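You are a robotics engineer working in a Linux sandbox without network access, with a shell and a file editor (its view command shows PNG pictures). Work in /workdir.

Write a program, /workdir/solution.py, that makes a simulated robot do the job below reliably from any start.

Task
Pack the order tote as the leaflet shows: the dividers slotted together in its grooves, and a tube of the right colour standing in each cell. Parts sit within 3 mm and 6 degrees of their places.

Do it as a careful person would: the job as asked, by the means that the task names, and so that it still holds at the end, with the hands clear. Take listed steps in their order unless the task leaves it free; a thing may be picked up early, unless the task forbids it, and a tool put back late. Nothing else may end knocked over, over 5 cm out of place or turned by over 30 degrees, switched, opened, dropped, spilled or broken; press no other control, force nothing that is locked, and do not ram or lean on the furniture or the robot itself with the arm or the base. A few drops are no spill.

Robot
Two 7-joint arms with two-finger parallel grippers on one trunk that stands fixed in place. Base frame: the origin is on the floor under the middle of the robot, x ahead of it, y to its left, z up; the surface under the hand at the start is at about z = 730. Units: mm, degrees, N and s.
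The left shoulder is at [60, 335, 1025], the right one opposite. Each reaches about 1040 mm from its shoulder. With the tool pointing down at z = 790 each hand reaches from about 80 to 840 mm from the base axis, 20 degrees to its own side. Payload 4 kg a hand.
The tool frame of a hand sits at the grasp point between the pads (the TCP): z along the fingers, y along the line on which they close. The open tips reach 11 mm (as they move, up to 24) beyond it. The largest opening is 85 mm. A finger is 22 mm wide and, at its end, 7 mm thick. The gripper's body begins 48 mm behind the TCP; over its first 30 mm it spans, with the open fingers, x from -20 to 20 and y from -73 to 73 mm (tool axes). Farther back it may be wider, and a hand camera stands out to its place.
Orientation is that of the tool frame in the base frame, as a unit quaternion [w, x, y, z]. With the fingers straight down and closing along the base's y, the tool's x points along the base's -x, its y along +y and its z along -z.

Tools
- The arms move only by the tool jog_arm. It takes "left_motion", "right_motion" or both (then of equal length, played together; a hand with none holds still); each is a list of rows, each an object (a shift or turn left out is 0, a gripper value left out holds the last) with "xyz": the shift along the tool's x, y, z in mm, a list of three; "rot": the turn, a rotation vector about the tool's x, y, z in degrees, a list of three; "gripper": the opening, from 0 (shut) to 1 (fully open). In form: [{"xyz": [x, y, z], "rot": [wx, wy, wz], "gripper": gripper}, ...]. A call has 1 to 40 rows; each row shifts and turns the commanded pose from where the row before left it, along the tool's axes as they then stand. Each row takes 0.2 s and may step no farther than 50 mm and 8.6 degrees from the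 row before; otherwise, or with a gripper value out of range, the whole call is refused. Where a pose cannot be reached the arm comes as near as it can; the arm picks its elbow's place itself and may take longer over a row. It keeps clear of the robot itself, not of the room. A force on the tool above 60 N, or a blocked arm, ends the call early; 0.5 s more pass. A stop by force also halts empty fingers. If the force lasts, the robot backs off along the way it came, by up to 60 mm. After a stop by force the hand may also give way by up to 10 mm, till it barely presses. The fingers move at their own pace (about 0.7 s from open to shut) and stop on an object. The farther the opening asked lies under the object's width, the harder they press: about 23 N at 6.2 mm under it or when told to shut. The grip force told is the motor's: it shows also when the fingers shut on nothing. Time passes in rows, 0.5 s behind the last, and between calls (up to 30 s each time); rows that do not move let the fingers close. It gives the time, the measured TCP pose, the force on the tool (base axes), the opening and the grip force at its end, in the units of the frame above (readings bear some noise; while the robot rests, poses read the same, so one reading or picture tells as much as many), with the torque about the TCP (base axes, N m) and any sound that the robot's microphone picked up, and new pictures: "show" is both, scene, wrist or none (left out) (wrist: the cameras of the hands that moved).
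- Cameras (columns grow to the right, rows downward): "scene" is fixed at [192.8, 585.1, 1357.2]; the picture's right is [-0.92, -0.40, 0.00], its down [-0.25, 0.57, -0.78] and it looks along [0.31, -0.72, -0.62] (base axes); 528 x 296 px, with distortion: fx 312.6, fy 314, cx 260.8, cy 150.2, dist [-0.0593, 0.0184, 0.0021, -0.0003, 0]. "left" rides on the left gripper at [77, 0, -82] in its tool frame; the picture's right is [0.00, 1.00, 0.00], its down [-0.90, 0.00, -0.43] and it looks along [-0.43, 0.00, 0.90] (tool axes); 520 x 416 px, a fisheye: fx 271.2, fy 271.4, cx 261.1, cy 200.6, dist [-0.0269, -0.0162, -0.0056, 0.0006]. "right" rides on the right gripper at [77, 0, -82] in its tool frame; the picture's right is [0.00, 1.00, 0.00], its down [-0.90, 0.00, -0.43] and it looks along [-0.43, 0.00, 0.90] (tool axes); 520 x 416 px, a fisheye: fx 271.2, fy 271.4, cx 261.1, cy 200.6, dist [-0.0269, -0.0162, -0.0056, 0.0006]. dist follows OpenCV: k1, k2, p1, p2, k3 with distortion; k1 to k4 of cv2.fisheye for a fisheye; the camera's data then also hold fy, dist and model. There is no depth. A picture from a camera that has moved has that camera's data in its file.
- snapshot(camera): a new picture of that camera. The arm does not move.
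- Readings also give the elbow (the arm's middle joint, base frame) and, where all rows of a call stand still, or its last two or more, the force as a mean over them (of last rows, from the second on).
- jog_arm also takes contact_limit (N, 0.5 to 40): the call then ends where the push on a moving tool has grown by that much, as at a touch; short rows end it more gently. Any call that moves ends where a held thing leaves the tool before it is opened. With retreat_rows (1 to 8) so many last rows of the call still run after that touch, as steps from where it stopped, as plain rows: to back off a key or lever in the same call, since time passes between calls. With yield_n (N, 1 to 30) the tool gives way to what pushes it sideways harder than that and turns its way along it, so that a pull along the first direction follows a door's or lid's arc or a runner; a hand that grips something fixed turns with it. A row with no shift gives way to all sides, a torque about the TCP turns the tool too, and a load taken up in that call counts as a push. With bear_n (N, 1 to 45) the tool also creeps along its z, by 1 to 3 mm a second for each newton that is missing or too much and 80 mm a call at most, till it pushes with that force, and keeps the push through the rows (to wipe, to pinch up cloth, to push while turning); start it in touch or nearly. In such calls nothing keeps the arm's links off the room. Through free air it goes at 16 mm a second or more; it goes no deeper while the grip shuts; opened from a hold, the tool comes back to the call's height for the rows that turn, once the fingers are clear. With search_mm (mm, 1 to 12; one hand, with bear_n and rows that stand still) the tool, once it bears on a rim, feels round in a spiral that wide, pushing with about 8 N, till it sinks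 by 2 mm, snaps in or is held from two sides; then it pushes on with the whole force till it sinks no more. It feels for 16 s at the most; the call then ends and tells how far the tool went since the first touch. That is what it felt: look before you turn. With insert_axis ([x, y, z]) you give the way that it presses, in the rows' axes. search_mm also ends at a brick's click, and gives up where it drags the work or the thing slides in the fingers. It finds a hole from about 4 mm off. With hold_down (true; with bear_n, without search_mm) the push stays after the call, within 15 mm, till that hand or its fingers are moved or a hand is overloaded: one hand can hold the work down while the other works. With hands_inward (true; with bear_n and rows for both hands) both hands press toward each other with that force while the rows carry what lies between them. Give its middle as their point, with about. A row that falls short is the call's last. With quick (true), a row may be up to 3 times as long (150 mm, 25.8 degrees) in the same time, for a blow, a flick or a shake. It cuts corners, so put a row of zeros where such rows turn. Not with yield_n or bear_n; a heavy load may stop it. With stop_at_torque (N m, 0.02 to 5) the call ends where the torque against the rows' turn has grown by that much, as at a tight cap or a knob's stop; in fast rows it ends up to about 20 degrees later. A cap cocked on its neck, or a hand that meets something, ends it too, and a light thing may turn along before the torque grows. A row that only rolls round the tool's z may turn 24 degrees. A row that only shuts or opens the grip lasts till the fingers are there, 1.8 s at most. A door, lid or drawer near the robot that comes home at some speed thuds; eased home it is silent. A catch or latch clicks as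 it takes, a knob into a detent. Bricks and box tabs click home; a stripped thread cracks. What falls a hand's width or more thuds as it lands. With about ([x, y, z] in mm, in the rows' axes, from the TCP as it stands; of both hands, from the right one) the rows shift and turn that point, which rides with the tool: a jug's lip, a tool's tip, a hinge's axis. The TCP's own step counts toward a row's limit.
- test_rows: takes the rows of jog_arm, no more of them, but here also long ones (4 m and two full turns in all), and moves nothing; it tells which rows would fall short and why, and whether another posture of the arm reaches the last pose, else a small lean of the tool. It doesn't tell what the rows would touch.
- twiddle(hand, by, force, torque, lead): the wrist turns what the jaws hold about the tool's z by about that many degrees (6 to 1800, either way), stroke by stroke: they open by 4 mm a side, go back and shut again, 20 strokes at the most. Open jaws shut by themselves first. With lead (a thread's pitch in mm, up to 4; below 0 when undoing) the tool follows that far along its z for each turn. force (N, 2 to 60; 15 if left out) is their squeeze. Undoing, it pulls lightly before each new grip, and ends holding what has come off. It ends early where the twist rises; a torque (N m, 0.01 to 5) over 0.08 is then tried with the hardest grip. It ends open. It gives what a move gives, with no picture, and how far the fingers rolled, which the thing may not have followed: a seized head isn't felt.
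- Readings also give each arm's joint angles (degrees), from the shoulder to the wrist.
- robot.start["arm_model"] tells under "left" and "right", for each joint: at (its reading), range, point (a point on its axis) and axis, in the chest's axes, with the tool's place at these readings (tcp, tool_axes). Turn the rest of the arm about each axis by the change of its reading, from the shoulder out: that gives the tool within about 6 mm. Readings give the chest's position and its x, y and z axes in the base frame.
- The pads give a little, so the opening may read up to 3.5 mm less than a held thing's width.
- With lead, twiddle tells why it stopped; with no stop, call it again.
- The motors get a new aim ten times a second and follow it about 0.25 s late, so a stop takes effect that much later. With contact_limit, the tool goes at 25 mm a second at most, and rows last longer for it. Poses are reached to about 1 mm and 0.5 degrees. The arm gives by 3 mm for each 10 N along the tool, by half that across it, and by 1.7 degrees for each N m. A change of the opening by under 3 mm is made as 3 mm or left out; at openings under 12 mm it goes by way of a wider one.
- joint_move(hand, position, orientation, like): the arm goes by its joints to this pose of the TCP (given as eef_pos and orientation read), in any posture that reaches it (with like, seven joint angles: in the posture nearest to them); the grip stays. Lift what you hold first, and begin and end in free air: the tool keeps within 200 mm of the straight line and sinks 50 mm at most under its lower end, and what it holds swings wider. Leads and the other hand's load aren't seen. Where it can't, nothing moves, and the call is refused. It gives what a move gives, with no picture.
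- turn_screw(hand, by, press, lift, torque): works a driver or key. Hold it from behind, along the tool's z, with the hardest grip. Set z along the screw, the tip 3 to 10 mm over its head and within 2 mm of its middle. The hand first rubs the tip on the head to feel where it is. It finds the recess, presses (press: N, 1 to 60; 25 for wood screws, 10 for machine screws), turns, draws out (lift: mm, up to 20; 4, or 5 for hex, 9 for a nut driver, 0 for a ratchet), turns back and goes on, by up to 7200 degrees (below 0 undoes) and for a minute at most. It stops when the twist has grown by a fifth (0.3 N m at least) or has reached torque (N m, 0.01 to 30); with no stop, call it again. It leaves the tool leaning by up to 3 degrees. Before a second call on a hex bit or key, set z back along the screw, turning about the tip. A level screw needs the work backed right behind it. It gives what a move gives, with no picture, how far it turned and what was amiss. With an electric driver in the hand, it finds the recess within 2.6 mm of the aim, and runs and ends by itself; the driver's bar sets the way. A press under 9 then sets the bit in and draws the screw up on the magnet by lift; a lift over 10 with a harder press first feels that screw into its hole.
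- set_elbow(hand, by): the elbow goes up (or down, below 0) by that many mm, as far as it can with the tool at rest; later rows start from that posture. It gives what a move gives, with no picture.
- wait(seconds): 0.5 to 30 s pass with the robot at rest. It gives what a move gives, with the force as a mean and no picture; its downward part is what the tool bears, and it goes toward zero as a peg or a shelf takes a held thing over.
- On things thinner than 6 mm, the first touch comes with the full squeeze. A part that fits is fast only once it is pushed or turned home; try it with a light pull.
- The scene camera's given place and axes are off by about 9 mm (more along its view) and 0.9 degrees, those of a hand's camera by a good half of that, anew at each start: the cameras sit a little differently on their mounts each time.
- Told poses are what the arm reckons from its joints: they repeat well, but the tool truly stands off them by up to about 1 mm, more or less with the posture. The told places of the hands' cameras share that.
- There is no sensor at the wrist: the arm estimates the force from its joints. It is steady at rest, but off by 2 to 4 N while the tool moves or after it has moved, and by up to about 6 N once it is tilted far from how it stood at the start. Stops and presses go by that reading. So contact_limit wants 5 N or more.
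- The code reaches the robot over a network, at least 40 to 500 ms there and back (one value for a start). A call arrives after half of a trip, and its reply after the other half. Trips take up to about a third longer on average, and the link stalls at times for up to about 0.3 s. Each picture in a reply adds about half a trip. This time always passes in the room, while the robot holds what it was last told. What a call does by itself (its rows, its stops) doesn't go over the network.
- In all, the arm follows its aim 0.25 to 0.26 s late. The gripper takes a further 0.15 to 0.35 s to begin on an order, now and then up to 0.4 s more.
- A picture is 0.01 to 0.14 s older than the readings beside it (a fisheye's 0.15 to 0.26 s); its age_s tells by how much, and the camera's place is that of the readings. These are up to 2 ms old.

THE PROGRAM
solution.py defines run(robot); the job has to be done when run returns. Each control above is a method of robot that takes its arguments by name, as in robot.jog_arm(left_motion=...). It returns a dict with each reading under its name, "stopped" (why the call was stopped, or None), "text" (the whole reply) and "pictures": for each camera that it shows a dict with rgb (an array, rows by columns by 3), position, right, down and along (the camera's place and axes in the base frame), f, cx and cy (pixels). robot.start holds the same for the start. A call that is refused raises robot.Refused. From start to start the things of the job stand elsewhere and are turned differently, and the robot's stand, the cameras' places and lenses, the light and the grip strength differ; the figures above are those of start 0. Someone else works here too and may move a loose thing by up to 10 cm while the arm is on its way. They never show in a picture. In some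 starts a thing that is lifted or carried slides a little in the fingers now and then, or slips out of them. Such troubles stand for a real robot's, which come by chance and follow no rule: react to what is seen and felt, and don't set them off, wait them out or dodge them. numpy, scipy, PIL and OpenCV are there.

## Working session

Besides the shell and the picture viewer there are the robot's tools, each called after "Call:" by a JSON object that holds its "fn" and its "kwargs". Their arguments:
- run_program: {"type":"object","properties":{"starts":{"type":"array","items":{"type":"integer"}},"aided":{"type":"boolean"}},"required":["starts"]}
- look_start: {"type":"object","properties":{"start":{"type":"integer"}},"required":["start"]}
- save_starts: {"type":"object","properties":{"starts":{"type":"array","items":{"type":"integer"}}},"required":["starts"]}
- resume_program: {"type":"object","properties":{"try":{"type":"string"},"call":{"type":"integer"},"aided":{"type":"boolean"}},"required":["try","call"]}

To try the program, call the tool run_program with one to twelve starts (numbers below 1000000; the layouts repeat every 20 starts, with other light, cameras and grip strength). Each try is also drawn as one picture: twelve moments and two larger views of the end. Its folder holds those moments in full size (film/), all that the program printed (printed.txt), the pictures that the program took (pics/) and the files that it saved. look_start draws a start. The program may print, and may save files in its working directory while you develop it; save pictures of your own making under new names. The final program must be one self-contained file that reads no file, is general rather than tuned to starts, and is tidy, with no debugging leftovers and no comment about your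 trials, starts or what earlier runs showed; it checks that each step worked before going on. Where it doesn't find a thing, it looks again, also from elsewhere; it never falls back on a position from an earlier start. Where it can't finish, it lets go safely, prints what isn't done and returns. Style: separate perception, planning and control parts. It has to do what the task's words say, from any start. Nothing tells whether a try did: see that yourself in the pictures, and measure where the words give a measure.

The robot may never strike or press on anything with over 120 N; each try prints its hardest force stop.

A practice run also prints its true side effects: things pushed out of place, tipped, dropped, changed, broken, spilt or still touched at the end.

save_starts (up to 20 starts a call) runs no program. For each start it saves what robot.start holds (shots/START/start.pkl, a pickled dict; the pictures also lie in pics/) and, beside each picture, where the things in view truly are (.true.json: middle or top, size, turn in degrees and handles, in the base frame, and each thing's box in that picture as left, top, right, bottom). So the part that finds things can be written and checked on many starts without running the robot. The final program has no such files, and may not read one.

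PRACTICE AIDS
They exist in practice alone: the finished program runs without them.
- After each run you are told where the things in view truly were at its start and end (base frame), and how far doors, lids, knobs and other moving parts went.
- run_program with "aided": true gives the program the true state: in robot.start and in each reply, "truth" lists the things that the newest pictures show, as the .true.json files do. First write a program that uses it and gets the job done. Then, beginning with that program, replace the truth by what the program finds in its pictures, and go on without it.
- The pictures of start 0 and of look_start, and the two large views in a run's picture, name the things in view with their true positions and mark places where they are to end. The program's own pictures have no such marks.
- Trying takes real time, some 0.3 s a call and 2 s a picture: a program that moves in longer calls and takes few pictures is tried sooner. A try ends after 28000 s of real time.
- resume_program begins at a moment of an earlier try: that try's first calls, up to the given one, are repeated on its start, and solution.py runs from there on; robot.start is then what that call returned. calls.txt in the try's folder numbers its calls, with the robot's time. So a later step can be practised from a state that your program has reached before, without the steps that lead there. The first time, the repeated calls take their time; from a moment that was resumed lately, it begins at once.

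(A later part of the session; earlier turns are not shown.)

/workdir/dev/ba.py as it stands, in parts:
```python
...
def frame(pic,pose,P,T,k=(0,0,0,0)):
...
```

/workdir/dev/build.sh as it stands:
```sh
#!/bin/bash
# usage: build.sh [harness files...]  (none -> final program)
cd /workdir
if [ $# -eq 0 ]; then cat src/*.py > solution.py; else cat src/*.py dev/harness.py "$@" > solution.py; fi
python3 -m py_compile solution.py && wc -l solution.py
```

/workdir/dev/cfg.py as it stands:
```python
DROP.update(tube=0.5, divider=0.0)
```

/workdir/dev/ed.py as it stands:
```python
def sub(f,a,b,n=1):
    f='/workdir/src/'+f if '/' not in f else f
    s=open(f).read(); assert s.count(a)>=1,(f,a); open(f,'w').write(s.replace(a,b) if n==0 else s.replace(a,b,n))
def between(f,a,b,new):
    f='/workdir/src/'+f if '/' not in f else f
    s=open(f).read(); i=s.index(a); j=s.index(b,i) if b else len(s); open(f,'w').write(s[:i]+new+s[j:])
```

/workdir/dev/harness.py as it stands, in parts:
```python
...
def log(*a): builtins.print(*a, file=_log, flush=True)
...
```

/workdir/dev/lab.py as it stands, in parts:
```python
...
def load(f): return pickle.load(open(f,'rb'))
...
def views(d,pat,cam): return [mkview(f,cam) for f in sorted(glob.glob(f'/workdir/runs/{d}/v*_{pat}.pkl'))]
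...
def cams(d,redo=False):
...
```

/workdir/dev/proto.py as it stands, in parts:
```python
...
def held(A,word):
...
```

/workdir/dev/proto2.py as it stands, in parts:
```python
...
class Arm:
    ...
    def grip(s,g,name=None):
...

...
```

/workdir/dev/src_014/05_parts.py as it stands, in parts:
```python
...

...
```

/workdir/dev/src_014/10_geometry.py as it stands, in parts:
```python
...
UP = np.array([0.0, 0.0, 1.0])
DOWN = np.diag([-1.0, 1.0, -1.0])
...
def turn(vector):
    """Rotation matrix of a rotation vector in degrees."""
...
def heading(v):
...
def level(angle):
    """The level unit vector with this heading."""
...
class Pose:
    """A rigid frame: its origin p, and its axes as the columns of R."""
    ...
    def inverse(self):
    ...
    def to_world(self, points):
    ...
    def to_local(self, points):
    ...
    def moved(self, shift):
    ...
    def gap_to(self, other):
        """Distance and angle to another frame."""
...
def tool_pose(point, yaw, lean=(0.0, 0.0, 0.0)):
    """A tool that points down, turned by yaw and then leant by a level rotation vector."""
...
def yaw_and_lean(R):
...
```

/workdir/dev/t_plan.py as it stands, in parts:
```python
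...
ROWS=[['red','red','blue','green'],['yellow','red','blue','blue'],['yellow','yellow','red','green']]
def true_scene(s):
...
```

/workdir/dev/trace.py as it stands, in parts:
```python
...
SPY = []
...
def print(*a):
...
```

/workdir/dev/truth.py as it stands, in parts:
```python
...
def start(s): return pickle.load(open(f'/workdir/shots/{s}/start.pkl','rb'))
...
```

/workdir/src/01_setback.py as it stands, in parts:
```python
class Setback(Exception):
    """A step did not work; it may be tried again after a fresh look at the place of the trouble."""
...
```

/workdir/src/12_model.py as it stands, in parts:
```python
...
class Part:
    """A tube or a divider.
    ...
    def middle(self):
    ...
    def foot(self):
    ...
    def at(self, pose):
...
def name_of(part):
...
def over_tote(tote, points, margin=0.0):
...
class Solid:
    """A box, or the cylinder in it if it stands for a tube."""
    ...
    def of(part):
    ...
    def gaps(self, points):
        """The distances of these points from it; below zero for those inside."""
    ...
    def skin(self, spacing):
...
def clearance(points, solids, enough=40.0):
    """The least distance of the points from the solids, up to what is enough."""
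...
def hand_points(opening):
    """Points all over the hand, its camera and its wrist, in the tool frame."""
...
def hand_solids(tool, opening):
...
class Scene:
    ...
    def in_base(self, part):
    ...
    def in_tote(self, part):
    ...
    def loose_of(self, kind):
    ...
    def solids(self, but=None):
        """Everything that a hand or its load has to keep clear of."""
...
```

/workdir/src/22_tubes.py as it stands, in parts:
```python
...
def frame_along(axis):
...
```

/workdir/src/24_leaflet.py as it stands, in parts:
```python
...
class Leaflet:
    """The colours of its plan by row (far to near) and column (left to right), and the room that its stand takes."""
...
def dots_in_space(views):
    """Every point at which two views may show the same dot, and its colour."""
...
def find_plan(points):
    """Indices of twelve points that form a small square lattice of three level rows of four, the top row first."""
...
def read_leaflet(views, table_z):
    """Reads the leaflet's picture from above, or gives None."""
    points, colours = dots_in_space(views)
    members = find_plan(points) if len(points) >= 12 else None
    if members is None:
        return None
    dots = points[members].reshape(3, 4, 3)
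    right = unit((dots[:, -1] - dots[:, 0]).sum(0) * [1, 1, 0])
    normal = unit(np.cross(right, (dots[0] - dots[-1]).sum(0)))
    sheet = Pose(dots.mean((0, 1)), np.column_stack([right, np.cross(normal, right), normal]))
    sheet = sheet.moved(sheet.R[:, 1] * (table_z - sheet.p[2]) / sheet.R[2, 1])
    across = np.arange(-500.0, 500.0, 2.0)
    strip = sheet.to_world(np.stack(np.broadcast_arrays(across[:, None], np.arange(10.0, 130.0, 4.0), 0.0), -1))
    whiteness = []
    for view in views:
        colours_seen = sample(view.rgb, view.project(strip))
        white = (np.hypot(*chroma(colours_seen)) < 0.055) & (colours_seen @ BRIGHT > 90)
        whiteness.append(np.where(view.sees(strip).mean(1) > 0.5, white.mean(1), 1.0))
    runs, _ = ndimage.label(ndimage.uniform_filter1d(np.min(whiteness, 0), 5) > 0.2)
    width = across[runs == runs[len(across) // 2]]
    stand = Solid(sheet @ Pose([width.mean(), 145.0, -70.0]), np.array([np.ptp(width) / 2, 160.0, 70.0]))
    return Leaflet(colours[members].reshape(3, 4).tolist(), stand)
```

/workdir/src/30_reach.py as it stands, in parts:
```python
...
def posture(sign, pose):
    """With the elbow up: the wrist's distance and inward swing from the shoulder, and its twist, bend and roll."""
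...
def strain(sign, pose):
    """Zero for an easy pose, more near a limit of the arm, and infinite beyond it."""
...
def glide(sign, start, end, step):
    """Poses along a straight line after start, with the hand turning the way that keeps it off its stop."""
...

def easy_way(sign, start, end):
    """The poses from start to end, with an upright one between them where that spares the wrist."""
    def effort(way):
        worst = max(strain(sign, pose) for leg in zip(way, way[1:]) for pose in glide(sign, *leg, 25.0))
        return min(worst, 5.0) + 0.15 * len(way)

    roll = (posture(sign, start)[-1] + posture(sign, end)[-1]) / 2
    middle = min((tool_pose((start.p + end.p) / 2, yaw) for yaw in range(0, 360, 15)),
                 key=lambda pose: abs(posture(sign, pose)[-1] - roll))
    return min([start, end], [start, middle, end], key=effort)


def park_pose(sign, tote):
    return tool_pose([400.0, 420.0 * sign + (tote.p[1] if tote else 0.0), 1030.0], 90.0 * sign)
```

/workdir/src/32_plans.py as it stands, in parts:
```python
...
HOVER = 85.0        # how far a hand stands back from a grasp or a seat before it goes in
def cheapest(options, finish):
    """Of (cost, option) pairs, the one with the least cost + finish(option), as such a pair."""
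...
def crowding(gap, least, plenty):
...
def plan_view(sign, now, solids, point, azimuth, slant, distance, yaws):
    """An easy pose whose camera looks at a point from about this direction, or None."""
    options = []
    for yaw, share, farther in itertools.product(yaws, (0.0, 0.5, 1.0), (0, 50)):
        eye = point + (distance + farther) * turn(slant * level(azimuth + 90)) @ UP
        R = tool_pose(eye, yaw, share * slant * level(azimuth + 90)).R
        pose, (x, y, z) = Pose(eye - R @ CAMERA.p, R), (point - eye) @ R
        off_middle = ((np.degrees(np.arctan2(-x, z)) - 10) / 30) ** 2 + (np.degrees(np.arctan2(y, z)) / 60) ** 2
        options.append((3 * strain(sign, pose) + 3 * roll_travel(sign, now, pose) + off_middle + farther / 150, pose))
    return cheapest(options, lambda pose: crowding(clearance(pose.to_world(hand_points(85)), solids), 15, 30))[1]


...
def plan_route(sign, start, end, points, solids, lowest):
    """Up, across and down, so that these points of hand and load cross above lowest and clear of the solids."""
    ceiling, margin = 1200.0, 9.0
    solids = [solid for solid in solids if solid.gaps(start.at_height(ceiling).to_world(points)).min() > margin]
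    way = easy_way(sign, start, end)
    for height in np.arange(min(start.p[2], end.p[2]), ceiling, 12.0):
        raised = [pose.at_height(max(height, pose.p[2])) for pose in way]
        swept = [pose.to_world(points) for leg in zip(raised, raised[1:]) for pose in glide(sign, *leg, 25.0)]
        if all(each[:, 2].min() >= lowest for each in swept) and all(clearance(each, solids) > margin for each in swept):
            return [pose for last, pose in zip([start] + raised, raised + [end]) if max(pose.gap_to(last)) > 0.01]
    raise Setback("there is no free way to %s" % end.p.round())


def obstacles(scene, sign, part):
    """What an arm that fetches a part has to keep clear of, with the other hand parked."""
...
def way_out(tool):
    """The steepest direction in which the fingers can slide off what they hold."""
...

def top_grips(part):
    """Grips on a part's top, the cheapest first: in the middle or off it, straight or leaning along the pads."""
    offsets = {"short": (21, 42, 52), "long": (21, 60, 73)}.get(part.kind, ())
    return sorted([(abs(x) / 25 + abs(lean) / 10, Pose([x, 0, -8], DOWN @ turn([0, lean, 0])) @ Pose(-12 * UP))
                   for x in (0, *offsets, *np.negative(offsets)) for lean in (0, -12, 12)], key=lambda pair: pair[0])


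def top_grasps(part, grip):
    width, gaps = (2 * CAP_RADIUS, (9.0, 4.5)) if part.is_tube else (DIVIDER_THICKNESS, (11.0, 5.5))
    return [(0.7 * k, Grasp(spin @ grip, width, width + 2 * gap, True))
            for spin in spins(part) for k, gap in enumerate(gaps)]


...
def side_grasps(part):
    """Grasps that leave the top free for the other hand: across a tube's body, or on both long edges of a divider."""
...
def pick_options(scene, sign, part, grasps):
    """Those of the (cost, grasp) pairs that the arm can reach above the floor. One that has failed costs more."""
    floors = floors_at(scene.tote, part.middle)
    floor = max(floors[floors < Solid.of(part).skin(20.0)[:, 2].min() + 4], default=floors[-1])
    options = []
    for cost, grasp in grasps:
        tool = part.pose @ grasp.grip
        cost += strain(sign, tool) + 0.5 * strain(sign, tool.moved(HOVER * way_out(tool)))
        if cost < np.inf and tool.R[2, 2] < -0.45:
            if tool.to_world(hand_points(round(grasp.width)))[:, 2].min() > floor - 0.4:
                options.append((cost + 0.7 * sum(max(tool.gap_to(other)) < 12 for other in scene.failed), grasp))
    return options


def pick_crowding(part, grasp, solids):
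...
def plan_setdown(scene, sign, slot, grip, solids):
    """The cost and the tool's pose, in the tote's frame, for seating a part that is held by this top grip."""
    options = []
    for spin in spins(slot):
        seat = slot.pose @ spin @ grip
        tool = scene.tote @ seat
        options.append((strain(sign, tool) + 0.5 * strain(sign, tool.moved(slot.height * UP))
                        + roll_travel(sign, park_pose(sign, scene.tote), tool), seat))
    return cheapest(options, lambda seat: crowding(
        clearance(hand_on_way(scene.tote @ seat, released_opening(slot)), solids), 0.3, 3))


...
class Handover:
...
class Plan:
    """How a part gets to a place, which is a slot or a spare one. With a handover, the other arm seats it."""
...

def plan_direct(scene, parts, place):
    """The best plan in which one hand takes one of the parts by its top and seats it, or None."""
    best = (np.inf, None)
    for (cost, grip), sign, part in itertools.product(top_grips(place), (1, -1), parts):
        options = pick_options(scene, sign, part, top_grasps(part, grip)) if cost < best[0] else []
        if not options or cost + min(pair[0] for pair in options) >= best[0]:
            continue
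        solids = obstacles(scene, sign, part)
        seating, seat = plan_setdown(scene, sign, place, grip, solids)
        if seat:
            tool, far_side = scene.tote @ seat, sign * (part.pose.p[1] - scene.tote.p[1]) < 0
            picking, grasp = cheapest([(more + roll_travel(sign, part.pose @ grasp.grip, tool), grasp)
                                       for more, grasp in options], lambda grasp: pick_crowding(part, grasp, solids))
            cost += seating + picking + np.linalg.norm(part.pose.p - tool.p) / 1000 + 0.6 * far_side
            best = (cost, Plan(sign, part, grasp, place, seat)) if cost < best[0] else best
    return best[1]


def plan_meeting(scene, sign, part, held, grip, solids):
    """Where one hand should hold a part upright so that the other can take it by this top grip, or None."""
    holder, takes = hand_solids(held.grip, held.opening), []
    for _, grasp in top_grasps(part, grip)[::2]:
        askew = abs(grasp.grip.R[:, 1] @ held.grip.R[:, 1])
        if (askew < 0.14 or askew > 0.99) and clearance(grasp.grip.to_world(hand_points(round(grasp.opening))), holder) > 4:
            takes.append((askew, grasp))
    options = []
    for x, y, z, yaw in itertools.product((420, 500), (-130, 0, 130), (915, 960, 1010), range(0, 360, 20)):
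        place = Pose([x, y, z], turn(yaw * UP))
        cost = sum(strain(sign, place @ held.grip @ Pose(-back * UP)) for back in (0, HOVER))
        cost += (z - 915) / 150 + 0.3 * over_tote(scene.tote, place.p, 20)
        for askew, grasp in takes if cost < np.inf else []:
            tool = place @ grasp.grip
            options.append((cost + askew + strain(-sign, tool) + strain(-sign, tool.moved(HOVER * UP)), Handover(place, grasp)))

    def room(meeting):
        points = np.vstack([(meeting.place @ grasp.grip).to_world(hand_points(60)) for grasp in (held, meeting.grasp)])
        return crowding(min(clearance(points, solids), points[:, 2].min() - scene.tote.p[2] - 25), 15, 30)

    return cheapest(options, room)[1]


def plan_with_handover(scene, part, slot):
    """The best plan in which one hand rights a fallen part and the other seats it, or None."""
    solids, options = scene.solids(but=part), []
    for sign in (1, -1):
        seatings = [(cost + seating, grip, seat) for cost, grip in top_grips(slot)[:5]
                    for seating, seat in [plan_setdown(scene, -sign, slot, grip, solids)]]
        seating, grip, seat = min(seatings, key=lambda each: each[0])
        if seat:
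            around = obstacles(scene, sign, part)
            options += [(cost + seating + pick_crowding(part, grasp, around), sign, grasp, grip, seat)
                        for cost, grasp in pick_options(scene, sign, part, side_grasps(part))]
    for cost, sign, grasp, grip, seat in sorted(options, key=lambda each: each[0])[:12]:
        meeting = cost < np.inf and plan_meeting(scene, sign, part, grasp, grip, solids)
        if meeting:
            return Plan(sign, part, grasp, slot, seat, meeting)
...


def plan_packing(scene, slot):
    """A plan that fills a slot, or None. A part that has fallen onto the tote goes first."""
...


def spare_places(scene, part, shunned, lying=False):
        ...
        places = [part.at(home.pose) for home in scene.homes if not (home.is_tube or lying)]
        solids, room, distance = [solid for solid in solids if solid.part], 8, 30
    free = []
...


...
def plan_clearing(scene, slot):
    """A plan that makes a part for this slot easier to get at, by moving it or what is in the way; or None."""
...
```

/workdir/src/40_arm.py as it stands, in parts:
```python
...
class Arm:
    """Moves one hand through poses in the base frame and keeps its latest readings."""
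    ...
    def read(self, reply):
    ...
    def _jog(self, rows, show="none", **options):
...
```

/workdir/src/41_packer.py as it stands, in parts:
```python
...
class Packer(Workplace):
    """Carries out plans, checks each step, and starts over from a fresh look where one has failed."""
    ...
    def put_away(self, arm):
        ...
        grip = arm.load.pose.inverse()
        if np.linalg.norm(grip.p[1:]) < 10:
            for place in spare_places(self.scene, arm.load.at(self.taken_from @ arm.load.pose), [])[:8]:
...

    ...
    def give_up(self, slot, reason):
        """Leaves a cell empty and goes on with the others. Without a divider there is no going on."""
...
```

```bash
cd /workdir && python3 - <<'E'
exec(open('/workdir/dev/ed.py').read())
sub('32_plans.py','''                options.append((cost + 0.7 * sum(max(tool.gap_to(other)) < 12 for other in scene.failed), grasp))
''','''                failures = sum(np.less(tool.gap_to(other), (15, 40)).all() for other in scene.failed)
                options.append((cost + 0.7 * failures, grasp))
''')
E
grep -h "^LEAF" runs/015*/log.txt runs/013*/log.txt runs/012_start10[1-4]/log.txt; grep -h "^CAL -1" runs/015*/log.txt runs/013*/log.txt | sed 's/.*\] \[/[/' 
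cat > dev/t_fall.py <<'E'
# random fallen parts through planner and routes (no simulator)
__name__='x'
exec(open('/workdir/dev/t_plan.py').read())
def add_leaflet(sc,rng):
    R=np.column_stack([[0,-1,0],[.5,0,.866],[-.866,0,.5]]); foot=Pose([sc.tote.p[0]+rng.uniform(175,250),sc.tote.p[1]+rng.uniform(-60,60),730],R)
    sc.leaflet=Leaflet(ROWS,Solid(foot@Pose([0,145,-70]),np.array([210.,160,70])))
def lying(sc,kind,xy,yaw):
    on=abs(xy[1]-sc.tote.p[1])<345 and -190<xy[0]-sc.tote.p[0]<110
    return Part(kind,Pose([*xy,(739 if on else 730)+17],frame_along(level(yaw)))@Pose(38*UP))
def free(sc,p,m=-0.5): return clearance(Solid.of(p).skin(6.),sc.solids())>m and not over_tote(sc.tote,p.middle)
def fall_tube(sc,rng,near,kind):
    for _ in range(999):
        p=lying(sc,kind,near[:2]+rng.normal(size=2)*rng.choice([30,60,120]),rng.uniform(0,360))
        if free(sc,p) and p.middle[0]>sc.tote.p[0]-190:
            if rng.random()<.5:   # rolls till it meets something
                d=np.cross(UP,p.pose.R[:,2])*rng.choice([-1,1])
                for k in range(75):
                    q=lying(sc,kind,(p.middle+2*d)[:2],heading(p.pose.R[:,2]))
                    if not free(sc,q) or q.middle[0]<sc.tote.p[0]-190: break
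                    p=q
            return p
def fall_div(sc,rng,old):
    for _ in range(9999):
        yaw=90+rng.normal()*rng.choice([1,5,20]); s=rng.choice([-1,1]); t=rng.choice([90,90,rng.uniform(25,75)])
        R=turn(yaw*UP)@turn([s*t,0,0]); mid=old.middle+[rng.normal()*30,rng.normal()*10,0]
        p=Part(old.kind,Pose(mid,R)@Pose(24*UP)); low=Solid.of(p).skin(6.)[:,2].min(); p=p.at(p.pose.moved((751-low)*UP))
        g=clearance(Solid.of(p).skin(4.),[x for x in sc.solids() if x.part])
        if g>0 and (t==90 or clearance(p.pose.to_world([[0,0,0],[30,0,0],[-30,0,0]]),[x for x in sc.solids() if x.part])<3.5): return p
def route(sc,sign,a,b,other,load=None,op=60):
    pts=hand_points(op); lowest=848
    if load is not None: pts=np.vstack([pts,Solid.of(load).skin(8.)]); lowest-=18 if load.is_tube else 44
    way=plan_route(sign,a,b,pts,sc.solids()+hand_solids(other,85),lowest); ps=[q for leg in zip([a]+way,way) for q in glide(sign,*leg,25.)]
    P=np.array([posture(sign,q) for q in ps]); return max(strain(sign,q) for q in ps),P[:,3].min(),max(q.p[2] for q in ps)
def play(sc,p):
    s=p.sign; tool=p.part.pose@p.grasp.grip; hv=tool.moved(HOVER*way_out(tool)); pk=lambda s:park_pose(s,sc.tote); out=[route(sc,s,pk(s),hv,pk(-s))]
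    sc.loose.remove(p.part); load=p.part.at(p.grasp.grip.inverse()); at=tool.moved(0 if p.part.upright else 55*UP)
    if p.handover:
        m=p.handover.place@p.grasp.grip; out.append(route(sc,s,at,m,pk(-s),load)); at=p.handover.place@p.handover.grasp.grip
        out.append(route(sc,-s,pk(-s),at.moved(HOVER*UP),m)); out.append(route(sc,s,m@Pose(-HOVER*UP),pk(s),at)); s=-s; load=p.part.at(p.handover.grasp.grip.inverse())
    out.append(route(sc,s,at,(sc.tote@p.seat).moved((p.part.height+14 if p.place.upright else 55)*UP),pk(-s),load))
    if p.place in sc.slots: sc.filled.append(p.place)
    else: sc.loose.append(sc.in_base(p.place))
    o=np.array(out); return o[:,0].max(),o[:,1].min(),o[:,2].max()
def trial(seed,what):
    rng=np.random.default_rng(seed); sc=true_scene(int(rng.choice([0,1,2,3,5,8,11,13,16,17,18,19]))); add_leaflet(sc,rng)
    sc.loose=[p for p in sc.loose if sc.leaflet.stand.gaps(p.pose.p)>60]
    if len(sc.loose_of('green'))<2: sc.loose.append(Part('green',Pose(sc.tote.p+[-141,231,22]))); sc.homes.append(sc.in_tote(sc.loose[-1]))
    k=rng.integers(0,5) if what=='div' else rng.integers(5,16)
    for slot in sc.slots[:k]:
        c=sc.loose_of(slot.kind)
        if c: sc.loose.remove(min(c,key=lambda p:np.linalg.norm(p.middle-sc.tote.p)+rng.uniform(0,60)))
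        sc.filled.append(slot)
    slot=sc.slots[k]; c=sc.loose_of(slot.kind)
    if not c: return None
    old=c[rng.integers(len(c))]
    for p in c:
        if what!='div' or p is old: sc.loose.remove(p)
    if what=='div':
        for p in c:
            if p is not old and slot.kind=='long': sc.loose.remove(p)
        p=fall_div(sc,rng,old)
        if p is None: return None
        sc.loose=[q for q in sc.loose if q.kind!=slot.kind]+[p]
    else:
        p=fall_tube(sc,rng,old.middle,slot.kind); sc.loose.append(p)
        if rng.random()<.3:
            nb=min((q for q in sc.loose if q.is_tube and q.upright),key=lambda q:np.linalg.norm(q.middle-p.middle),default=None)
            if nb: sc.loose.remove(nb); sc.loose.append(fall_tube(sc,rng,nb.middle,nb.kind))
    return sc,slot,p
if sys.argv[1] in('div','tube'):
  ok=n=0
  for seed in range(int(sys.argv[2]),int(sys.argv[3])):
    r=trial(seed,sys.argv[1])
    if r is None: continue
    sc,slot,p0=r; out=[]; t0=time.time(); n+=1; W=[]
    for step in range(7):
        p=plan_packing(sc,slot) or plan_clearing(sc,slot)
        if p is None: out.append('NONE'); break
        out.append('LR'[p.sign<0]+('H' if p.handover else 'D' if p.place is slot else ('aside' if p.place.upright else 'shift')+('*' if p.part.kind==slot.kind else '')))
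        try: W.append(play(sc,p))
        except Setback as e: out.append('ROUTE'); break
        if slot in sc.filled: ok+=1; break
    W=np.array(W+[(0,99,0)]); bad=slot not in sc.filled or W[:,0].max()>0.6 or W[:,1].min()<20 or time.time()-t0>25
    if bad or len(sys.argv)>4: print(seed,slot.kind,(p0.middle-sc.tote.p).round(),'tilt %.0f'%p0.tilt,*out,'strain %.1f bend %.0f z %.0f'%(W[:,0].max(),W[:,1].min(),W[:,2].max()),'%.0fs'%(time.time()-t0),flush=True)
  print('ok',ok,'of',n)
E
(timeout 550 python3 dev/t_fall.py tube 0 40 v > /tmp/o1 2>&1 &  timeout 550 python3 dev/t_fall.py div 0 40 v > /tmp/o2 2>&1; wait); cat /tmp/o1 /tmp/o2
```

```text
LEAF rrbg yrbb yyrg [777. -34. 820.] [210. 160.  70.]
LEAF rrbg yrbb yyrg [832.  -8. 821.] [ 89. 160.  70.]
LEAF rrbg yrbb yyrg [764. -94. 820.] [212. 160.  70.]
LEAF rrbg yrbb yyrg [833. -13. 821.] [ 83. 160.  70.]
LEAF rrbg yrbb yyrg [870.  72. 821.] [212. 160.  70.]
LEAF rrbg yrbb yyrg [821. -27. 821.] [ 76. 160.  70.]
LEAF rrbg yrbb yyrg [755. -18. 820.] [212. 160.  70.]
LEAF rrbg yrbb yyrg [ 787. -152.  821.] [211. 160.  70.]
LEAF rrbg yrbb yyrg [781. -35. 821.] [212. 160.  70.]
LEAF rrbg yrbb yyrg [832. 183. 820.] [280. 160.  70.]
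LEAF rrbg yrbb yyrg [777. -57. 821.] [211. 160.  70.]
LEAF rrbg yrbb yyrg [786.  23. 821.] [214. 160.  70.]
[440.  -25.9 793. ] 0.01
[489.1  25.6 793. ] 0.04
[439.8 -74.8 793. ] 0.01
[489.9  25.4 793. ] -0.04
[540.2 -25.2 793. ] -0.14
[540.2  74.8 793. ] 0.08
[440.4  25.3 793. ] -0.02
[ 489.4 -125.   793. ] 0.02
0 yellow [ -4. 323. -37.] tilt 90 LH strain 0.2 bend 44 z 1099 1s
1 blue [ 25. 479. -46.] tilt 90 LH strain 0.4 bend 50 z 1049 0s
2 red [-126.   58.  -37.] tilt 90 RH strain 0.3 bend 40 z 1030 0s
3 green [-50. 215. -37.] tilt 90 Laside LH strain 0.2 bend 40 z 1099 2s
4 yellow [-188.  367.  -46.] tilt 90 Lshift* LH strain 0.3 bend 31 z 1099 2s
5 green [-146.  194.  -37.] tilt 90 RH strain 0.1 bend 33 z 1099 0s
6 blue [106. 246. -37.] tilt 90 LH strain 0.1 bend 63 z 1099 0s
7 red [-79. 165. -37.] tilt 90 RH strain 0.2 bend 52 z 1099 1s
8 red [-103.  287.  -37.] tilt 90 Lshift* LH strain 0.5 bend 42 z 1049 3s
9 red [-106.  213.  -37.] tilt 90 LH strain 0.3 bend 40 z 1049 1s
10 yellow [-189.  302.  -37.] tilt 90 LH strain 0.3 bend 32 z 1030 1s
11 blue [ 84. 259. -37.] tilt 90 LH strain 0.2 bend 47 z 1099 0s
12 red [-41. 175. -37.] tilt 90 Laside RH strain 0.4 bend 41 z 1049 2s
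13 red [-105.  293.  -37.] tilt 90 LH strain 0.3 bend 36 z 1049 1s
15 yellow [149. 249. -46.] tilt 90 LH strain 0.1 bend 54 z 1099 1s
16 red [-16. 224. -37.] tilt 90 Laside LH strain 0.4 bend 45 z 1049 2s
17 red [240. 237. -46.] tilt 90 Lshift* RH strain 0.1 bend 42 z 1099 2s
18 blue [-78. 161. -37.] tilt 90 LH strain 0.1 bend 44 z 1099 1s
19 blue [ 89. 163. -37.] tilt 90 LH strain 0.2 bend 49 z 1099 0s
20 red [-157.   85.  -37.] tilt 90 RH strain 0.4 bend 39 z 1049 1s
21 green [-130.  257.  -37.] tilt 90 LH strain 0.4 bend 28 z 1049 1s
22 blue [-20. 407. -46.] tilt 90 LH strain 0.4 bend 40 z 1099 0s
23 yellow [ 17. 207. -37.] tilt 90 LH strain 0.4 bend 44 z 1049 0s
24 red [126. 191. -46.] tilt 90 LH strain 0.4 bend 53 z 1049 0s
25 blue [254. 238. -46.] tilt 90 Lshift* LH strain inf bend 52 z 1099 3s
26 blue [193. 220. -46.] tilt 90 LH strain 0.3 bend 58 z 1049 0s
27 yellow [ 70. 324. -37.] tilt 90 LH strain 0.3 bend 44 z 1049 0s
28 red [-34. 308. -37.] tilt 90 Laside LH strain 0.2 bend 34 z 1099 2s
29 green [-123.  199.  -37.] tilt 90 Laside RH strain inf bend 32 z 1049 2s
30 red [197. 240. -46.] tilt 90 LH strain 0.4 bend 60 z 1049 0s
31 red [-53. 413. -46.] tilt 90 LH strain 0.2 bend 44 z 1099 1s
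32 blue [ 54. 184. -37.] tilt 90 Laside LH strain 0.5 bend 48 z 1049 2s
33 blue [194.  76. -46.] tilt 90 RH strain 0.4 bend 64 z 1049 1s
34 green [-157.  125.  -37.] tilt 90 RH strain 0.5 bend 42 z 1049 0s
35 red [-137.  217.  -37.] tilt 90 RH strain 0.2 bend 50 z 1099 0s
36 blue [173. 120. -46.] tilt 90 LH strain 0.4 bend 61 z 1049 0s
37 yellow [-143.  159.  -37.] tilt 90 RH strain 0.3 bend 45 z 1049 0s
38 blue [ 57. 273. -37.] tilt 90 LH strain 0.3 bend 49 z 1049 0s
39 blue [ 66. 238. -37.] tilt 90 LH strain 0.1 bend 46 z 1099 1s
ok 39 of 39
0 short [ -42. -262.  -40.] tilt 90 RH strain 0.1 bend 40 z 1049 0s
1 short [-124. -245.  -40.] tilt 90 RH strain 0.1 bend 36 z 1049 0s
2 long [  69. -251.  -40.] tilt 90 RH strain 0.1 bend 50 z 1049 0s
3 long [  48. -259.  -40.] tilt 90 RH strain 0.2 bend 47 z 1049 0s
4 short [-145. -257.  -40.] tilt 90 RH strain 0.2 bend 29 z 1049 0s
5 short [-177. -251.  -40.] tilt 90 RH strain 0.1 bend 43 z 1049 0s
6 short [ -26. -248.  -40.] tilt 90 RH strain 0.1 bend 47 z 1049 0s
7 short [ -63. -250.  -40.] tilt 90 RH strain 0.2 bend 33 z 1049 0s
8 long [ -69. -247.  -40.] tilt 90 RH strain 0.1 bend 33 z 1049 1s
9 short [-117. -257.  -40.] tilt 90 RH strain 0.2 bend 36 z 1049 0s
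10 short [-155. -261.  -40.] tilt 90 RH strain 0.2 bend 32 z 1049 0s
11 long [  46. -245.  -40.] tilt 90 RH strain 0.2 bend 44 z 1049 1s
12 long [  85. -250.  -40.] tilt 90 RH strain 0.1 bend 45 z 1049 1s
13 short [-140. -254.  -40.] tilt 90 RH strain 0.1 bend 46 z 1049 0s
14 short [-126. -260.  -40.] tilt 90 RH strain 0.1 bend 39 z 1049 0s
15 short [ -75. -244.  -40.] tilt 90 RH strain 0.2 bend 33 z 1049 1s
16 short [-168. -257.  -40.] tilt 90 RH ROUTE strain 0.0 bend 99 z 0 1s
17 short [-122. -239.  -40.] tilt 90 RH strain 0.1 bend 31 z 1049 0s
18 long [  56. -250.  -40.] tilt 90 RH strain 0.2 bend 61 z 1049 0s
19 short [  20. -262.  -40.] tilt 90 RH ROUTE strain 0.0 bend 99 z 0 1s
20 long [-157. -264.  -40.] tilt 90 RH strain 0.2 bend 30 z 1049 1s
21 short [  49. -244.  -40.] tilt 90 RH strain 0.2 bend 44 z 1049 0s
22 long [ -74. -263.  -40.] tilt 90 RH strain 0.2 bend 35 z 1049 1s
23 short [  55. -256.  -40.] tilt 90 RH strain 0.2 bend 44 z 1049 0s
24 long [ -67. -263.  -40.] tilt 90 RH strain 0.2 bend 32 z 1049 1s
25 long [  39. -228.  -40.] tilt 90 LH strain 0.3 bend 55 z 1049 1s
26 short [  12. -243.  -40.] tilt 90 RH strain 0.2 bend 43 z 1049 0s
27 short [   6. -246.  -40.] tilt 90 RH strain 0.2 bend 40 z 1049 0s
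28 short [-149. -256.  -40.] tilt 90 RH ROUTE strain 0.0 bend 99 z 0 1s
29 long [  54. -244.  -40.] tilt 90 LH strain 0.2 bend 36 z 1049 1s
30 long [  86. -250.  -40.] tilt 90 RH strain 0.2 bend 46 z 1049 1s
31 short [-177. -244.  -40.] tilt 90 RH ROUTE strain 0.0 bend 99 z 0 1s
32 long [ -71. -254.  -40.] tilt 90 RH strain 0.1 bend 48 z 1049 0s
33 short [  26. -263.  -40.] tilt 90 RH strain 0.2 bend 46 z 1049 0s
34 long [ -92. -248.  -40.] tilt 90 LH strain 0.3 bend 24 z 1049 1s
35 long [ -66. -246.  -40.] tilt 90 LH strain 0.3 bend 27 z 1049 1s
36 long [  55. -259.  -40.] tilt 90 RH strain 0.2 bend 43 z 1049 1s
37 short [ -20. -251.  -40.] tilt 90 RH strain 0.2 bend 37 z 1049 1s
38 short [ -30. -255.  -40.] tilt 90 RH ROUTE strain 0.0 bend 99 z 0 1s
39 short [  -4. -250.  -40.] tilt 90 RH strain 0.2 bend 39 z 1049 0s
ok 35 of 40
```

```bash
cd /workdir && cat > dev/t2.py <<'E'
import sys; A=sys.argv[1:]; sys.argv=['x','none']
exec(open('/workdir/dev/t_fall.py').read())
_r=route
def show(p): y,l=yaw_and_lean(p.R); return '%s y%.0f %s'%(p.p.round(),y,l[:2].round())
def route(sc,sign,a,b,other,load=None,op=60):
    print('  ',sign,show(a),np.round(posture(sign,a)),'->',show(b),np.round(posture(sign,b)),len(easy_way(sign,a,b)),end=' ')
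    r=_r(sc,sign,a,b,other,load,op); print(np.round(r,1)); return r
for seed in A[1:]:
    sc,slot,p0=trial(int(seed),A[0]); print(seed,sc.tote.p)
    for step in range(4):
        p=plan_packing(sc,slot) or plan_clearing(sc,slot)
        if p is None: print('NONE'); break
        try: play(sc,p)
        except Setback as e: print(e); break
        if slot in sc.filled: break
E
python3 dev/t2.py div 16 19 28; python3 dev/t2.py tube 25 29 | grep -v "\[ *0\.[0-9]"
cat > dev/t3.py <<'E'
exec(open('/workdir/dev/lab.py').read())
for d in ['015_start301','015_start302','013_start200','013_start202','013_start208','013_start211','013_start213','013_start218','012_start101','012_start102']:
    C=cams(d); vs=views(d,'r_read_the_leaflet',C['r']); pts,col=dots_in_space(vs); m=find_plan(pts); L=read_leaflet(vs,730)
    print(d,len(vs),L.stand.frame.to_local(pts[m].mean(0)).round(),L.stand.half_size[0],np.linalg.norm(pts[m[0]]-pts[m[3]]).round(1)/3, L.stand.frame.R[:,2].round(2))
E
python3 dev/t3.py
```

```text
16 [540.  75. 793.]
   -1 [ 400. -345. 1030.] y-90 [ 0. -0.] [464.  -2.   0.  71. -92.] -> [ 351. -132.  851.] y113 [ 0. -0.] [380.  35.  -0.  37. 102.] 2 [   0.    37.2 1022.3]
   -1 [ 351. -132.  821.] y113 [ 0. -0.] [370.  35.  -0.  31. 102.] -> [374. -31. 936.] y-160 [85. 31.] [429.   2.  72.  94. -79.] 2 [  0.1  35.9 936. ]
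   1 [ 400.  495. 1030.] y90 [ 0. -0.] [490. -25.   0.  72. 115.] -> [ 420.    0. 1049.] y-160 [ 0. -0.] [594.  43.   0.  82. -63.] 2 [   0.    71.7 1049. ]
   -1 [ 403. -111.  936.] y-160 [85. 31.] [463.  -9.  63.  98. -75.] -> [ 400. -345. 1030.] y-90 [ 0. -0.] [464.  -2.   0.  71. -92.] 2 there is no free way to [ 400. -345. 1030.]
19 [440.  25. 793.]
   -1 [ 400. -395. 1030.] y-90 [ 0. -0.] [ 467.  -10.    0.   71. -100.] -> [ 458. -291.  851.] y89 [-0. -0.] [423.   6.  -0.  41.  98.] 2 [   0.    41.2 1023.3]
   -1 [ 458. -291.  821.] y89 [-0. -0.] [415.   6.  -0.  36.  98.] -> [ 474. -144.  936.] y180 [90. -0.] [440. -16.  74.  94. -77.] 2 there is no free way to [ 474. -144.  936.]
28 [440.  25. 793.]
   -1 [ 400. -395. 1030.] y-90 [ 0. -0.] [ 467.  -10.    0.   71. -100.] -> [ 296. -185.  858.] y-97 [-0. -0.] [314.  32.  -0.  33. -51.] 2 [   0.    33.2 1016.6]
   -1 [ 296. -185.  828.] y-97 [-0. -0.] [302.  32.  -0.  26. -51.] -> [384. -35. 936.] y20 [85. 31.] [439.   1.  72.  94. 102.] 2 [  0.1  28.9 936. ]
   1 [ 400.  445. 1030.] y90 [ 0. -0.] [476. -18.   0.  71. 108.] -> [ 420.    0. 1049.] y-160 [ 0. -0.] [594.  43.   0.  82. -63.] 2 [   0.    71.4 1049. ]
   -1 [ 413. -114.  936.] y20 [85. 31.] [473.  -9.  63.  99. 106.] -> [ 400. -395. 1030.] y-90 [ 0. -0.] [ 467.  -10.    0.   71. -100.] 2 there is no free way to [ 400. -395. 1030.]
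25 [540.  75. 793.]
   1 [ 400.  495. 1030.] y90 [ 0. -0.] [490. -25.   0.  72. 115.] -> [792. 322. 841.] y-76 [-19.  -5.] [719.  -7. -20.  83. -95.] 2 [   inf   69.2 1024.3]
   1 [792. 322. 811.] y-76 [-19.  -5.] [715.  -7. -20.  79. -94.] -> [549. -69. 820.] y-180 [ 1. 20.] [726.  34. -11. 103. -35.] 2 [  inf  81.5 918.8]
   1 [ 400.  495. 1030.] y90 [ 0. -0.] [490. -25.   0.  72. 115.] -> [546. -69. 850.] y180 [0. 0.] [646.  40.  -0.  69. -40.] 2 [   0.    60.7 1023.8]
   -1 [ 400. -345. 1030.] y-90 [ 0. -0.] [464.  -2.   0.  71. -92.] -> [ 420.    0. 1099.] y170 [ 0. -0.] [624.  43.   0.  91.  53.] 2 [   0.    71.8 1099. ]
29 [440. -25. 793.]
   1 [ 400.  395. 1030.] y90 [ 0. -0.] [467. -10.   0.  71. 100.] -> [299. 140. 904.] y45 [ 0. -0.] [362.  39.   0.  45.  96.] 2 [   0.    45.1 1020.3]
   1 [299. 140. 819.] y45 [ 0. -0.] [326.  39.   0.  27.  96.] -> [296.  47. 909.] y30 [ 0. -0.] [420.  51.   0.  50.  99.] 2 [  0.   31.9 915. ]
   -1 [323. 174. 820.] y-2 [0. 0.] [ 582.   63.    0.   56. -115.] -> [424. 122. 916.] y-62 [80. 42.] [ 551.   20.   83.   94. -151.] 2 [  inf  48.1 916. ]
   1 [ 400.  395. 1030.] y90 [ 0. -0.] [467. -10.   0.  71. 100.] -> [ 420.  130. 1049.] y-150 [ 0. -0.] [532.  30.   0.  77. -60.] 2 [   0.    71.3 1049. ]
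   1 [420. 130. 964.] y-150 [ 0. -0.] [483.  30.   0.  62. -60.] -> [482. -88. 913.] y30 [ 0. -0.] [629.  45.   0.  72. 105.] 2 [  0.   62.  961.8]
015_start301 2 [150. -73.  70.] 210.0 21.599999999999998 [-0.83 -0.24  0.5 ]
015_start302 2 [ 27. -75.  70.] 89.0 21.433333333333334 [-0.87 -0.01  0.5 ]
013_start200 2 [152. -75.  70.] 212.0 21.566666666666666 [-0.84  0.22  0.5 ]
013_start202 2 [ 23. -75.  70.] 83.0 21.53333333333333 [-0.87 -0.01  0.5 ]
013_start208 2 [152. -74.  70.] 212.0 21.46666666666667 [-0.87 -0.07  0.5 ]
013_start211 2 [ 16. -75.  70.] 76.0 21.566666666666666 [-0.87  0.05  0.5 ]
013_start213 2 [152. -75.  70.] 212.0 21.53333333333333 [-0.85  0.17  0.51]
013_start218 2 [151. -74.  70.] 211.0 21.46666666666667 [-0.86  0.11  0.5 ]
012_start101 2 [150. -76.  70.] 212.0 21.833333333333332 [-0.83 -0.24  0.5 ]
012_start102 2 [220. -75.  70.] 280.0 21.599999999999998 [-0.87 -0.01  0.5 ]
```

```bash
cd /workdir && cat > /tmp/e.py <<'E'
exec(open('/workdir/dev/ed.py').read())
between('24_leaflet.py','    across = np.arange(-500','    return Leaflet(','''    stand = Solid(sheet @ Pose([-PLAN_OFF_MIDDLE, LEAFLET_SIZE[1] / 2 - 15, -LEAFLET_SIZE[2] / 2]), LEAFLET_SIZE / 2)
''')
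sub('05_parts.py','ROOM_ON','''LEAFLET_SIZE = np.array([426.0, 320.0, 140.0])          # with its stand
PLAN_OFF_MIDDLE = 151.0                                 # the leaflet's picture from above is its last one
ROOM_ON''')
between('30_reach.py','def easy_way(','def park_pose','''def easy_ways(sign, start, end):
    """Ways from start to end, straight or by an upright pose; those that spare the wrist first."""
    def effort(way):
        worst = max(strain(sign, pose) for leg in zip(way, way[1:]) for pose in glide(sign, *leg, 25.0))
        return min(worst, 5.0) + 0.15 * len(way)

    roll, ways = (posture(sign, start)[-1] + posture(sign, end)[-1]) / 2, [[start, end]]
    for share in (0.5, 0.0, 1.0):
        uprights = [tool_pose(start.p + share * (end.p - start.p), yaw) for yaw in range(0, 360, 15)]
        ways.append([start, min(uprights, key=lambda pose: abs(posture(sign, pose)[-1] - roll)), end])
    return sorted(ways, key=effort)


''')
sub('32_plans.py','''    way = easy_way(sign, start, end)
    for height in np.arange(min(start.p[2], end.p[2]), ceiling, 12.0):
''','''    heights = np.arange(min(start.p[2], end.p[2]), ceiling, 12.0)
    for way, height in itertools.product(easy_ways(sign, start, end), heights):
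''')
between('32_plans.py','def plan_meeting(','def plan_packing(','''def plan_meeting(scene, sign, part, held, grip):
    """The cost and the place for one hand to hold a part upright, so that the other can take it by this top grip."""
    holder, takes, options = hand_solids(held.grip, held.opening), [], []
    for _, grasp in top_grasps(part, grip)[::2]:
        askew = abs(grasp.grip.R[:, 1] @ held.grip.R[:, 1])
        if not 0.14 < askew < 0.99 and clearance(grasp.grip.to_world(hand_points(round(grasp.opening))), holder) > 4:
            takes.append((askew, grasp))
    for x, y, z, yaw in itertools.product((420, 500), (-120, 0, 120), (915, 960, 1010), range(0, 360, 20)):
        place = Pose([x, scene.tote.p[1] + y, z], turn(yaw * UP))
        cost = sum(strain(sign, place @ held.grip @ Pose(-back * UP)) for back in (0, HOVER))
        cost += (z - 915) / 250 + 0.3 * over_tote(scene.tote, place.p, 20)
        for askew, grasp in takes if cost < np.inf else []:
            taking = sum(strain(-sign, (place @ grasp.grip).moved(back * UP)) for back in (0, HOVER))
            options.append((cost + askew + taking, Handover(place, grasp)))

    def room(meeting):
        tools = (held.grip, held.grip @ Pose(-HOVER * UP), meeting.grasp.grip)
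        points = np.vstack([(meeting.place @ tool).to_world(hand_points(60)) for tool in tools])
        return crowding(min(clearance(points, solids), points[:, 2].min() - scene.tote.p[2] - 25), 15, 30)

    solids = scene.solids(but=part)
    return cheapest(options, room)


def plan_with_handover(scene, part, slot):
    """The best plan in which one hand rights a fallen part and the other seats it, or None."""
    options = []
    for sign in (1, -1):
        seatings = [(cost + seating, grip, seat) for cost, grip in top_grips(slot)[:5]
                    for seating, seat in [plan_setdown(scene, -sign, slot, grip, scene.solids(but=part))]]
        seating, grip, seat = min(seatings, key=lambda each: each[0])
        solids, fixed = obstacles(scene, sign, part), seating + far_side(scene, sign, part)
        options += [(fixed + cost + pick_crowding(part, grasp, solids), Plan(sign, part, grasp, slot, seat))
                    for cost, grasp in pick_options(scene, sign, part, side_grasps(part)) if seat]

    def meeting(plan):
        cost, plan.handover = plan_meeting(scene, plan.sign, part, plan.grasp, grips[plan.sign])
        return cost

    return cheapest(sorted(options, key=lambda pair: pair[0])[:16], meeting)[1]


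''')
sub('32_plans.py','''    options = []
    for sign in (1, -1):
        seatings''','''    options, grips = [], {}
    for sign in (1, -1):
        seatings''')
sub('32_plans.py','seating, grip, seat = min(seatings','seating, grips[sign], seat = min(seatings')
sub('32_plans.py','''def plan_direct(''','''def far_side(scene, sign, part):
    """The cost of reaching across the tote."""
    return 0.6 * (sign * (part.middle[1] - scene.tote.p[1]) < 0)


def plan_direct(''')
sub('32_plans.py','''            tool, far_side = scene.tote @ seat, sign * (part.pose.p[1] - scene.tote.p[1]) < 0
''','''            tool = scene.tote @ seat
''')
sub('32_plans.py','/ 1000 + 0.6 * far_side','/ 1000 + far_side(scene, sign, part)')
sub('/workdir/dev/t_fall.py','''    for _ in range(9999):
        yaw=90+rng.normal()*rng.choice([1,5,20]); s=rng.choice([-1,1]); t=rng.choice([90,90,rng.uniform(25,75)])''','''    lean=rng.random()<.6 and len([q for q in sc.loose if not q.is_tube])>0
    for _ in range(9999):
        yaw=90+rng.normal()*rng.choice([1,5,20]); s=rng.choice([-1,1]); t=rng.uniform(25,75) if lean else 90''')
sub('/workdir/dev/t_fall.py','''        sc.loose=[q for q in sc.loose if q.kind!=slot.kind]+[p]''','''        sc.loose.append(p)
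        if p.tilt>89: sc.loose=[q for q in sc.loose if q.kind!=slot.kind]+[p]''')
sub('/workdir/dev/t2.py',",len(easy_way(sign,a,b))",",len(easy_ways(sign,a,b)[0])")
E
python3 /tmp/e.py; (timeout 570 python3 dev/t_fall.py tube 0 150 > /tmp/o1 2>&1 &  timeout 570 python3 dev/t_fall.py div 0 120 > /tmp/o2 2>&1; wait); cat /tmp/o1 /tmp/o2
```

```text
25 blue [254. 238. -46.] tilt 90 Lshift* RH strain inf bend 52 z 1099 5s
131 yellow [220. 363. -46.] tilt 90 LH strain inf bend 68 z 1099 1s
141 green [-190.  254.  -37.] tilt 90 Rshift* LH strain 0.8 bend 27 z 1099 4s
ok 148 of 148
7 short [ -16. -253.  -33.] tilt 71 NONE strain 0.0 bend 99 z 0 2s
11 long [ -11. -244.  -23.] tilt 40 RH strain 1.0 bend 34 z 1049 1s
12 long [  28. -232.  -22.] tilt 38 RD strain inf bend 33 z 1025 0s
25 long [  37. -263.  -30.] tilt 65 RH strain 0.6 bend 59 z 1049 1s
29 long [  28. -240.  -23.] tilt 41 Raside* RD strain 0.7 bend 26 z 1025 0s
53 long [  35. -248.  -25.] tilt 47 Raside Raside Raside Raside Raside Raside Raside strain 0.0 bend 30 z 1015 2s
54 long [ -59. -250.  -27.] tilt 54 RH strain 0.6 bend 40 z 1049 0s
57 short [ -60. -253.  -30.] tilt 64 NONE strain 0.0 bend 99 z 0 1s
58 long [  37. -245.  -32.] tilt 68 RH strain inf bend 55 z 1049 0s
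84 short [ -61. -241.  -31.] tilt 66 NONE strain 0.0 bend 99 z 0 2s
90 long [  29. -260.  -22.] tilt 39 Raside NONE strain 0.0 bend 31 z 1015 1s
94 long [  32. -234.  -24.] tilt 46 RH strain inf bend 57 z 1049 0s
107 short [ -62. -233.  -32.] tilt 68 NONE strain 0.0 bend 99 z 0 2s
112 long [  35. -265.  -28.] tilt 58 RH strain 0.6 bend 57 z 1049 1s
ok 106 of 112
```

```bash
cd /workdir && cat > /tmp/e.py <<'E'
exec(open('/workdir/dev/ed.py').read())
between('32_plans.py','def top_grips(','def top_grasps(','''def top_grips(part):
    """Grips on a part's top, the cheapest first: in the middle or off it, straight or leaning, deep or shallow."""
    offsets = {"short": (21, 42, 52), "long": (21, 60, 73)}.get(part.kind, ())
    return sorted([(abs(x) / 25 + abs(lean) / 10 + (8 - depth) / 5,
                    Pose([x, 0, -depth], DOWN @ turn([0, lean, 0])) @ Pose(-12 * UP))
                   for x in (0, *offsets, *np.negative(offsets)) for lean, depth in ((0, 8), (-12, 8), (12, 8), (0, 0))],
                  key=lambda pair: pair[0])


''')
sub('32_plans.py','if solid.part], 8, 30','if solid.part], 8, 60')
sub('41_packer.py','if np.linalg.norm(grip.p[1:]) < 10:','if np.linalg.norm(grip.p[1:]) < 15:')
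E
python3 /tmp/e.py; python3 dev/t2.py div 12 58 94 11 | grep -v "\[ *0\.[0-4]"; for s in 7 53 57 84 90 107; do python3 dev/t_fall.py div $s $((s+1)) v | head -1; done
```

```text
12 [440.  25. 793.]
   -1 [ 448. -146.  848.] y88 [-11. -38.] [ 322.   51.  -88.   36. -135.] -> [419. -37. 857.] y-90 [12. -0.] [449.  33.  16.  38. -69.] 2 [  inf  35.9 931.7]
58 [540.  75. 793.]
   -1 [ 400. -345. 1030.] y-90 [ 0. -0.] [464.  -2.   0.  71. -92.] -> [615. -97. 853.] y-91 [ 0. 22.] [720.  19.   8. 106. -69.] 2 [   inf   71.2 1020.6]
   1 [ 400.  495. 1030.] y90 [ 0. -0.] [490. -25.   0.  72. 115.] -> [ 420.   75. 1049.] y-160 [ 0. -0.] [556.  36.   0.  78. -56.] 2 [   0.    71.8 1049. ]
   1 [420.  75. 964.] y-160 [ 0. -0.] [509.  36.   0.  64. -56.] -> [519.  75. 857.] y90 [ 0. -0.] [546.  30.   0.  55.  60.] 2 [  0.   55.1 956.4]
94 [440. -75. 793.]
   -1 [ 400. -495. 1030.] y-90 [ 0. -0.] [ 490.  -25.    0.   72. -115.] -> [ 541. -249.  839.] y-99 [23. 42.] [684.  -2.  20. 110. -84.] 2 [   inf   74.5 1019.9]
   1 [ 400.  345. 1030.] y90 [ 0. -0.] [464.  -2.   0.  71.  92.] -> [ 420.   45. 1049.] y40 [ 0. -0.] [570.  39.   0.  80. 101.] 2 [   0.    71.2 1049. ]
   1 [420.  45. 964.] y40 [ 0. -0.] [525.  39.   0.  65. 101.] -> [419. -75. 857.] y90 [ 0. -0.] [563.  49.   0.  57.  41.] 2 [  0.   57.2 948.7]
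11 [440. -25. 793.]
   -1 [ 400. -445. 1030.] y-90 [ 0. -0.] [ 476.  -18.    0.   71. -108.] -> [ 352. -193.  833.] y83 [-21. -48.] [250.  75. -87.  52. -99.] 3 [   1.    33.6 1018.6]
   -1 [ 417. -191.  833.] y83 [-21. -48.] [ 276.   62.  -95.   53. -105.] -> [368.  35. 936.] y-160 [85. 31.] [431.  11.  81.  92. -79.] 3 [  0.5  46.  936. ]
   1 [ 400.  395. 1030.] y90 [ 0. -0.] [467. -10.   0.  71. 100.] -> [ 420.   95. 1049.] y-140 [ 0. -0.] [547.  34.   0.  78. -74.] 2 [   0.    71.2 1049. ]
   1 [420.  95. 964.] y-140 [ 0. -0.] [499.  34.   0.  63. -74.] -> [461. -25. 857.] y90 [ 0. -0.] [557.  42.   0.  56.  48.] 2 [  0.   56.4 957.7]
7 short [ -16. -253.  -33.] tilt 71 RD strain 0.2 bend 36 z 1015 0s
53 long [  35. -248.  -25.] tilt 47 NONE strain 0.0 bend 99 z 0 1s
57 short [ -60. -253.  -30.] tilt 64 RD strain 0.0 bend 31 z 1024 0s
84 short [ -61. -241.  -31.] tilt 66 RD strain 0.1 bend 33 z 1014 0s
90 long [  29. -260.  -22.] tilt 39 NONE strain 0.0 bend 99 z 0 1s
107 short [ -62. -233.  -32.] tilt 68 RD strain 0.2 bend 31 z 1014 0sException ignored on flushing sys.stdout:
BrokenPipeError: [Errno 32] Broken pipe
```

```bash
cd /workdir && cat > dev/drops.py <<'E'
# deliberately lets go of loads while carrying them, to practise the recoveries (dev only)
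import random
RNG = random.Random(); DROP = dict(tube=0.45, divider=0.0, only_dividers=False, at_lift=0.65); DROPPED = Counter()
_travel0 = Arm._travel
def _travel(self, rows, show):
    if self.load and SPY[0].tag == 'seat' and show == 'wrist':
        key = len(self.scene.filled); DROPPED[key] += 1
        if DROPPED[key] == 1 and RNG.random() < DROP['tube' if self.load.is_tube else 'divider']:
            first = next(i for i, r in enumerate(rows) if r is self.STILL)
            k = max(0, first - RNG.randint(0, 2)) if RNG.random() < DROP['at_lift'] else RNG.randint(first, max(first, len(rows) - 4))
            load, self.load = self.load, None
            rows = [dict(r) for r in rows[:min(k + 5, 39)]]; rows[k]['gripper'] = (self.opening + 12) / 85
            self._jog(rows); self._jog([{'gripper': 0.0}]); self.aim = self.pose
            log('DROP', name_of(load), 'row', k, self.pose.p.round())
            raise Setback('(test) dropped a ' + name_of(load))
    return _travel0(self, rows, show)
Arm._travel = _travel
_undone = Packer.undone
Packer.undone = lambda self: [s for s in _undone(self) if not (DROP['only_dividers'] and s.is_tube)]
E
echo "DROP.update(tube=0.0, divider=1.0, only_dividers=True)" > dev/cfg.py; dev/build.sh dev/trace.py dev/drops.py dev/cfg.py
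```

```text
2148 solution.py
```

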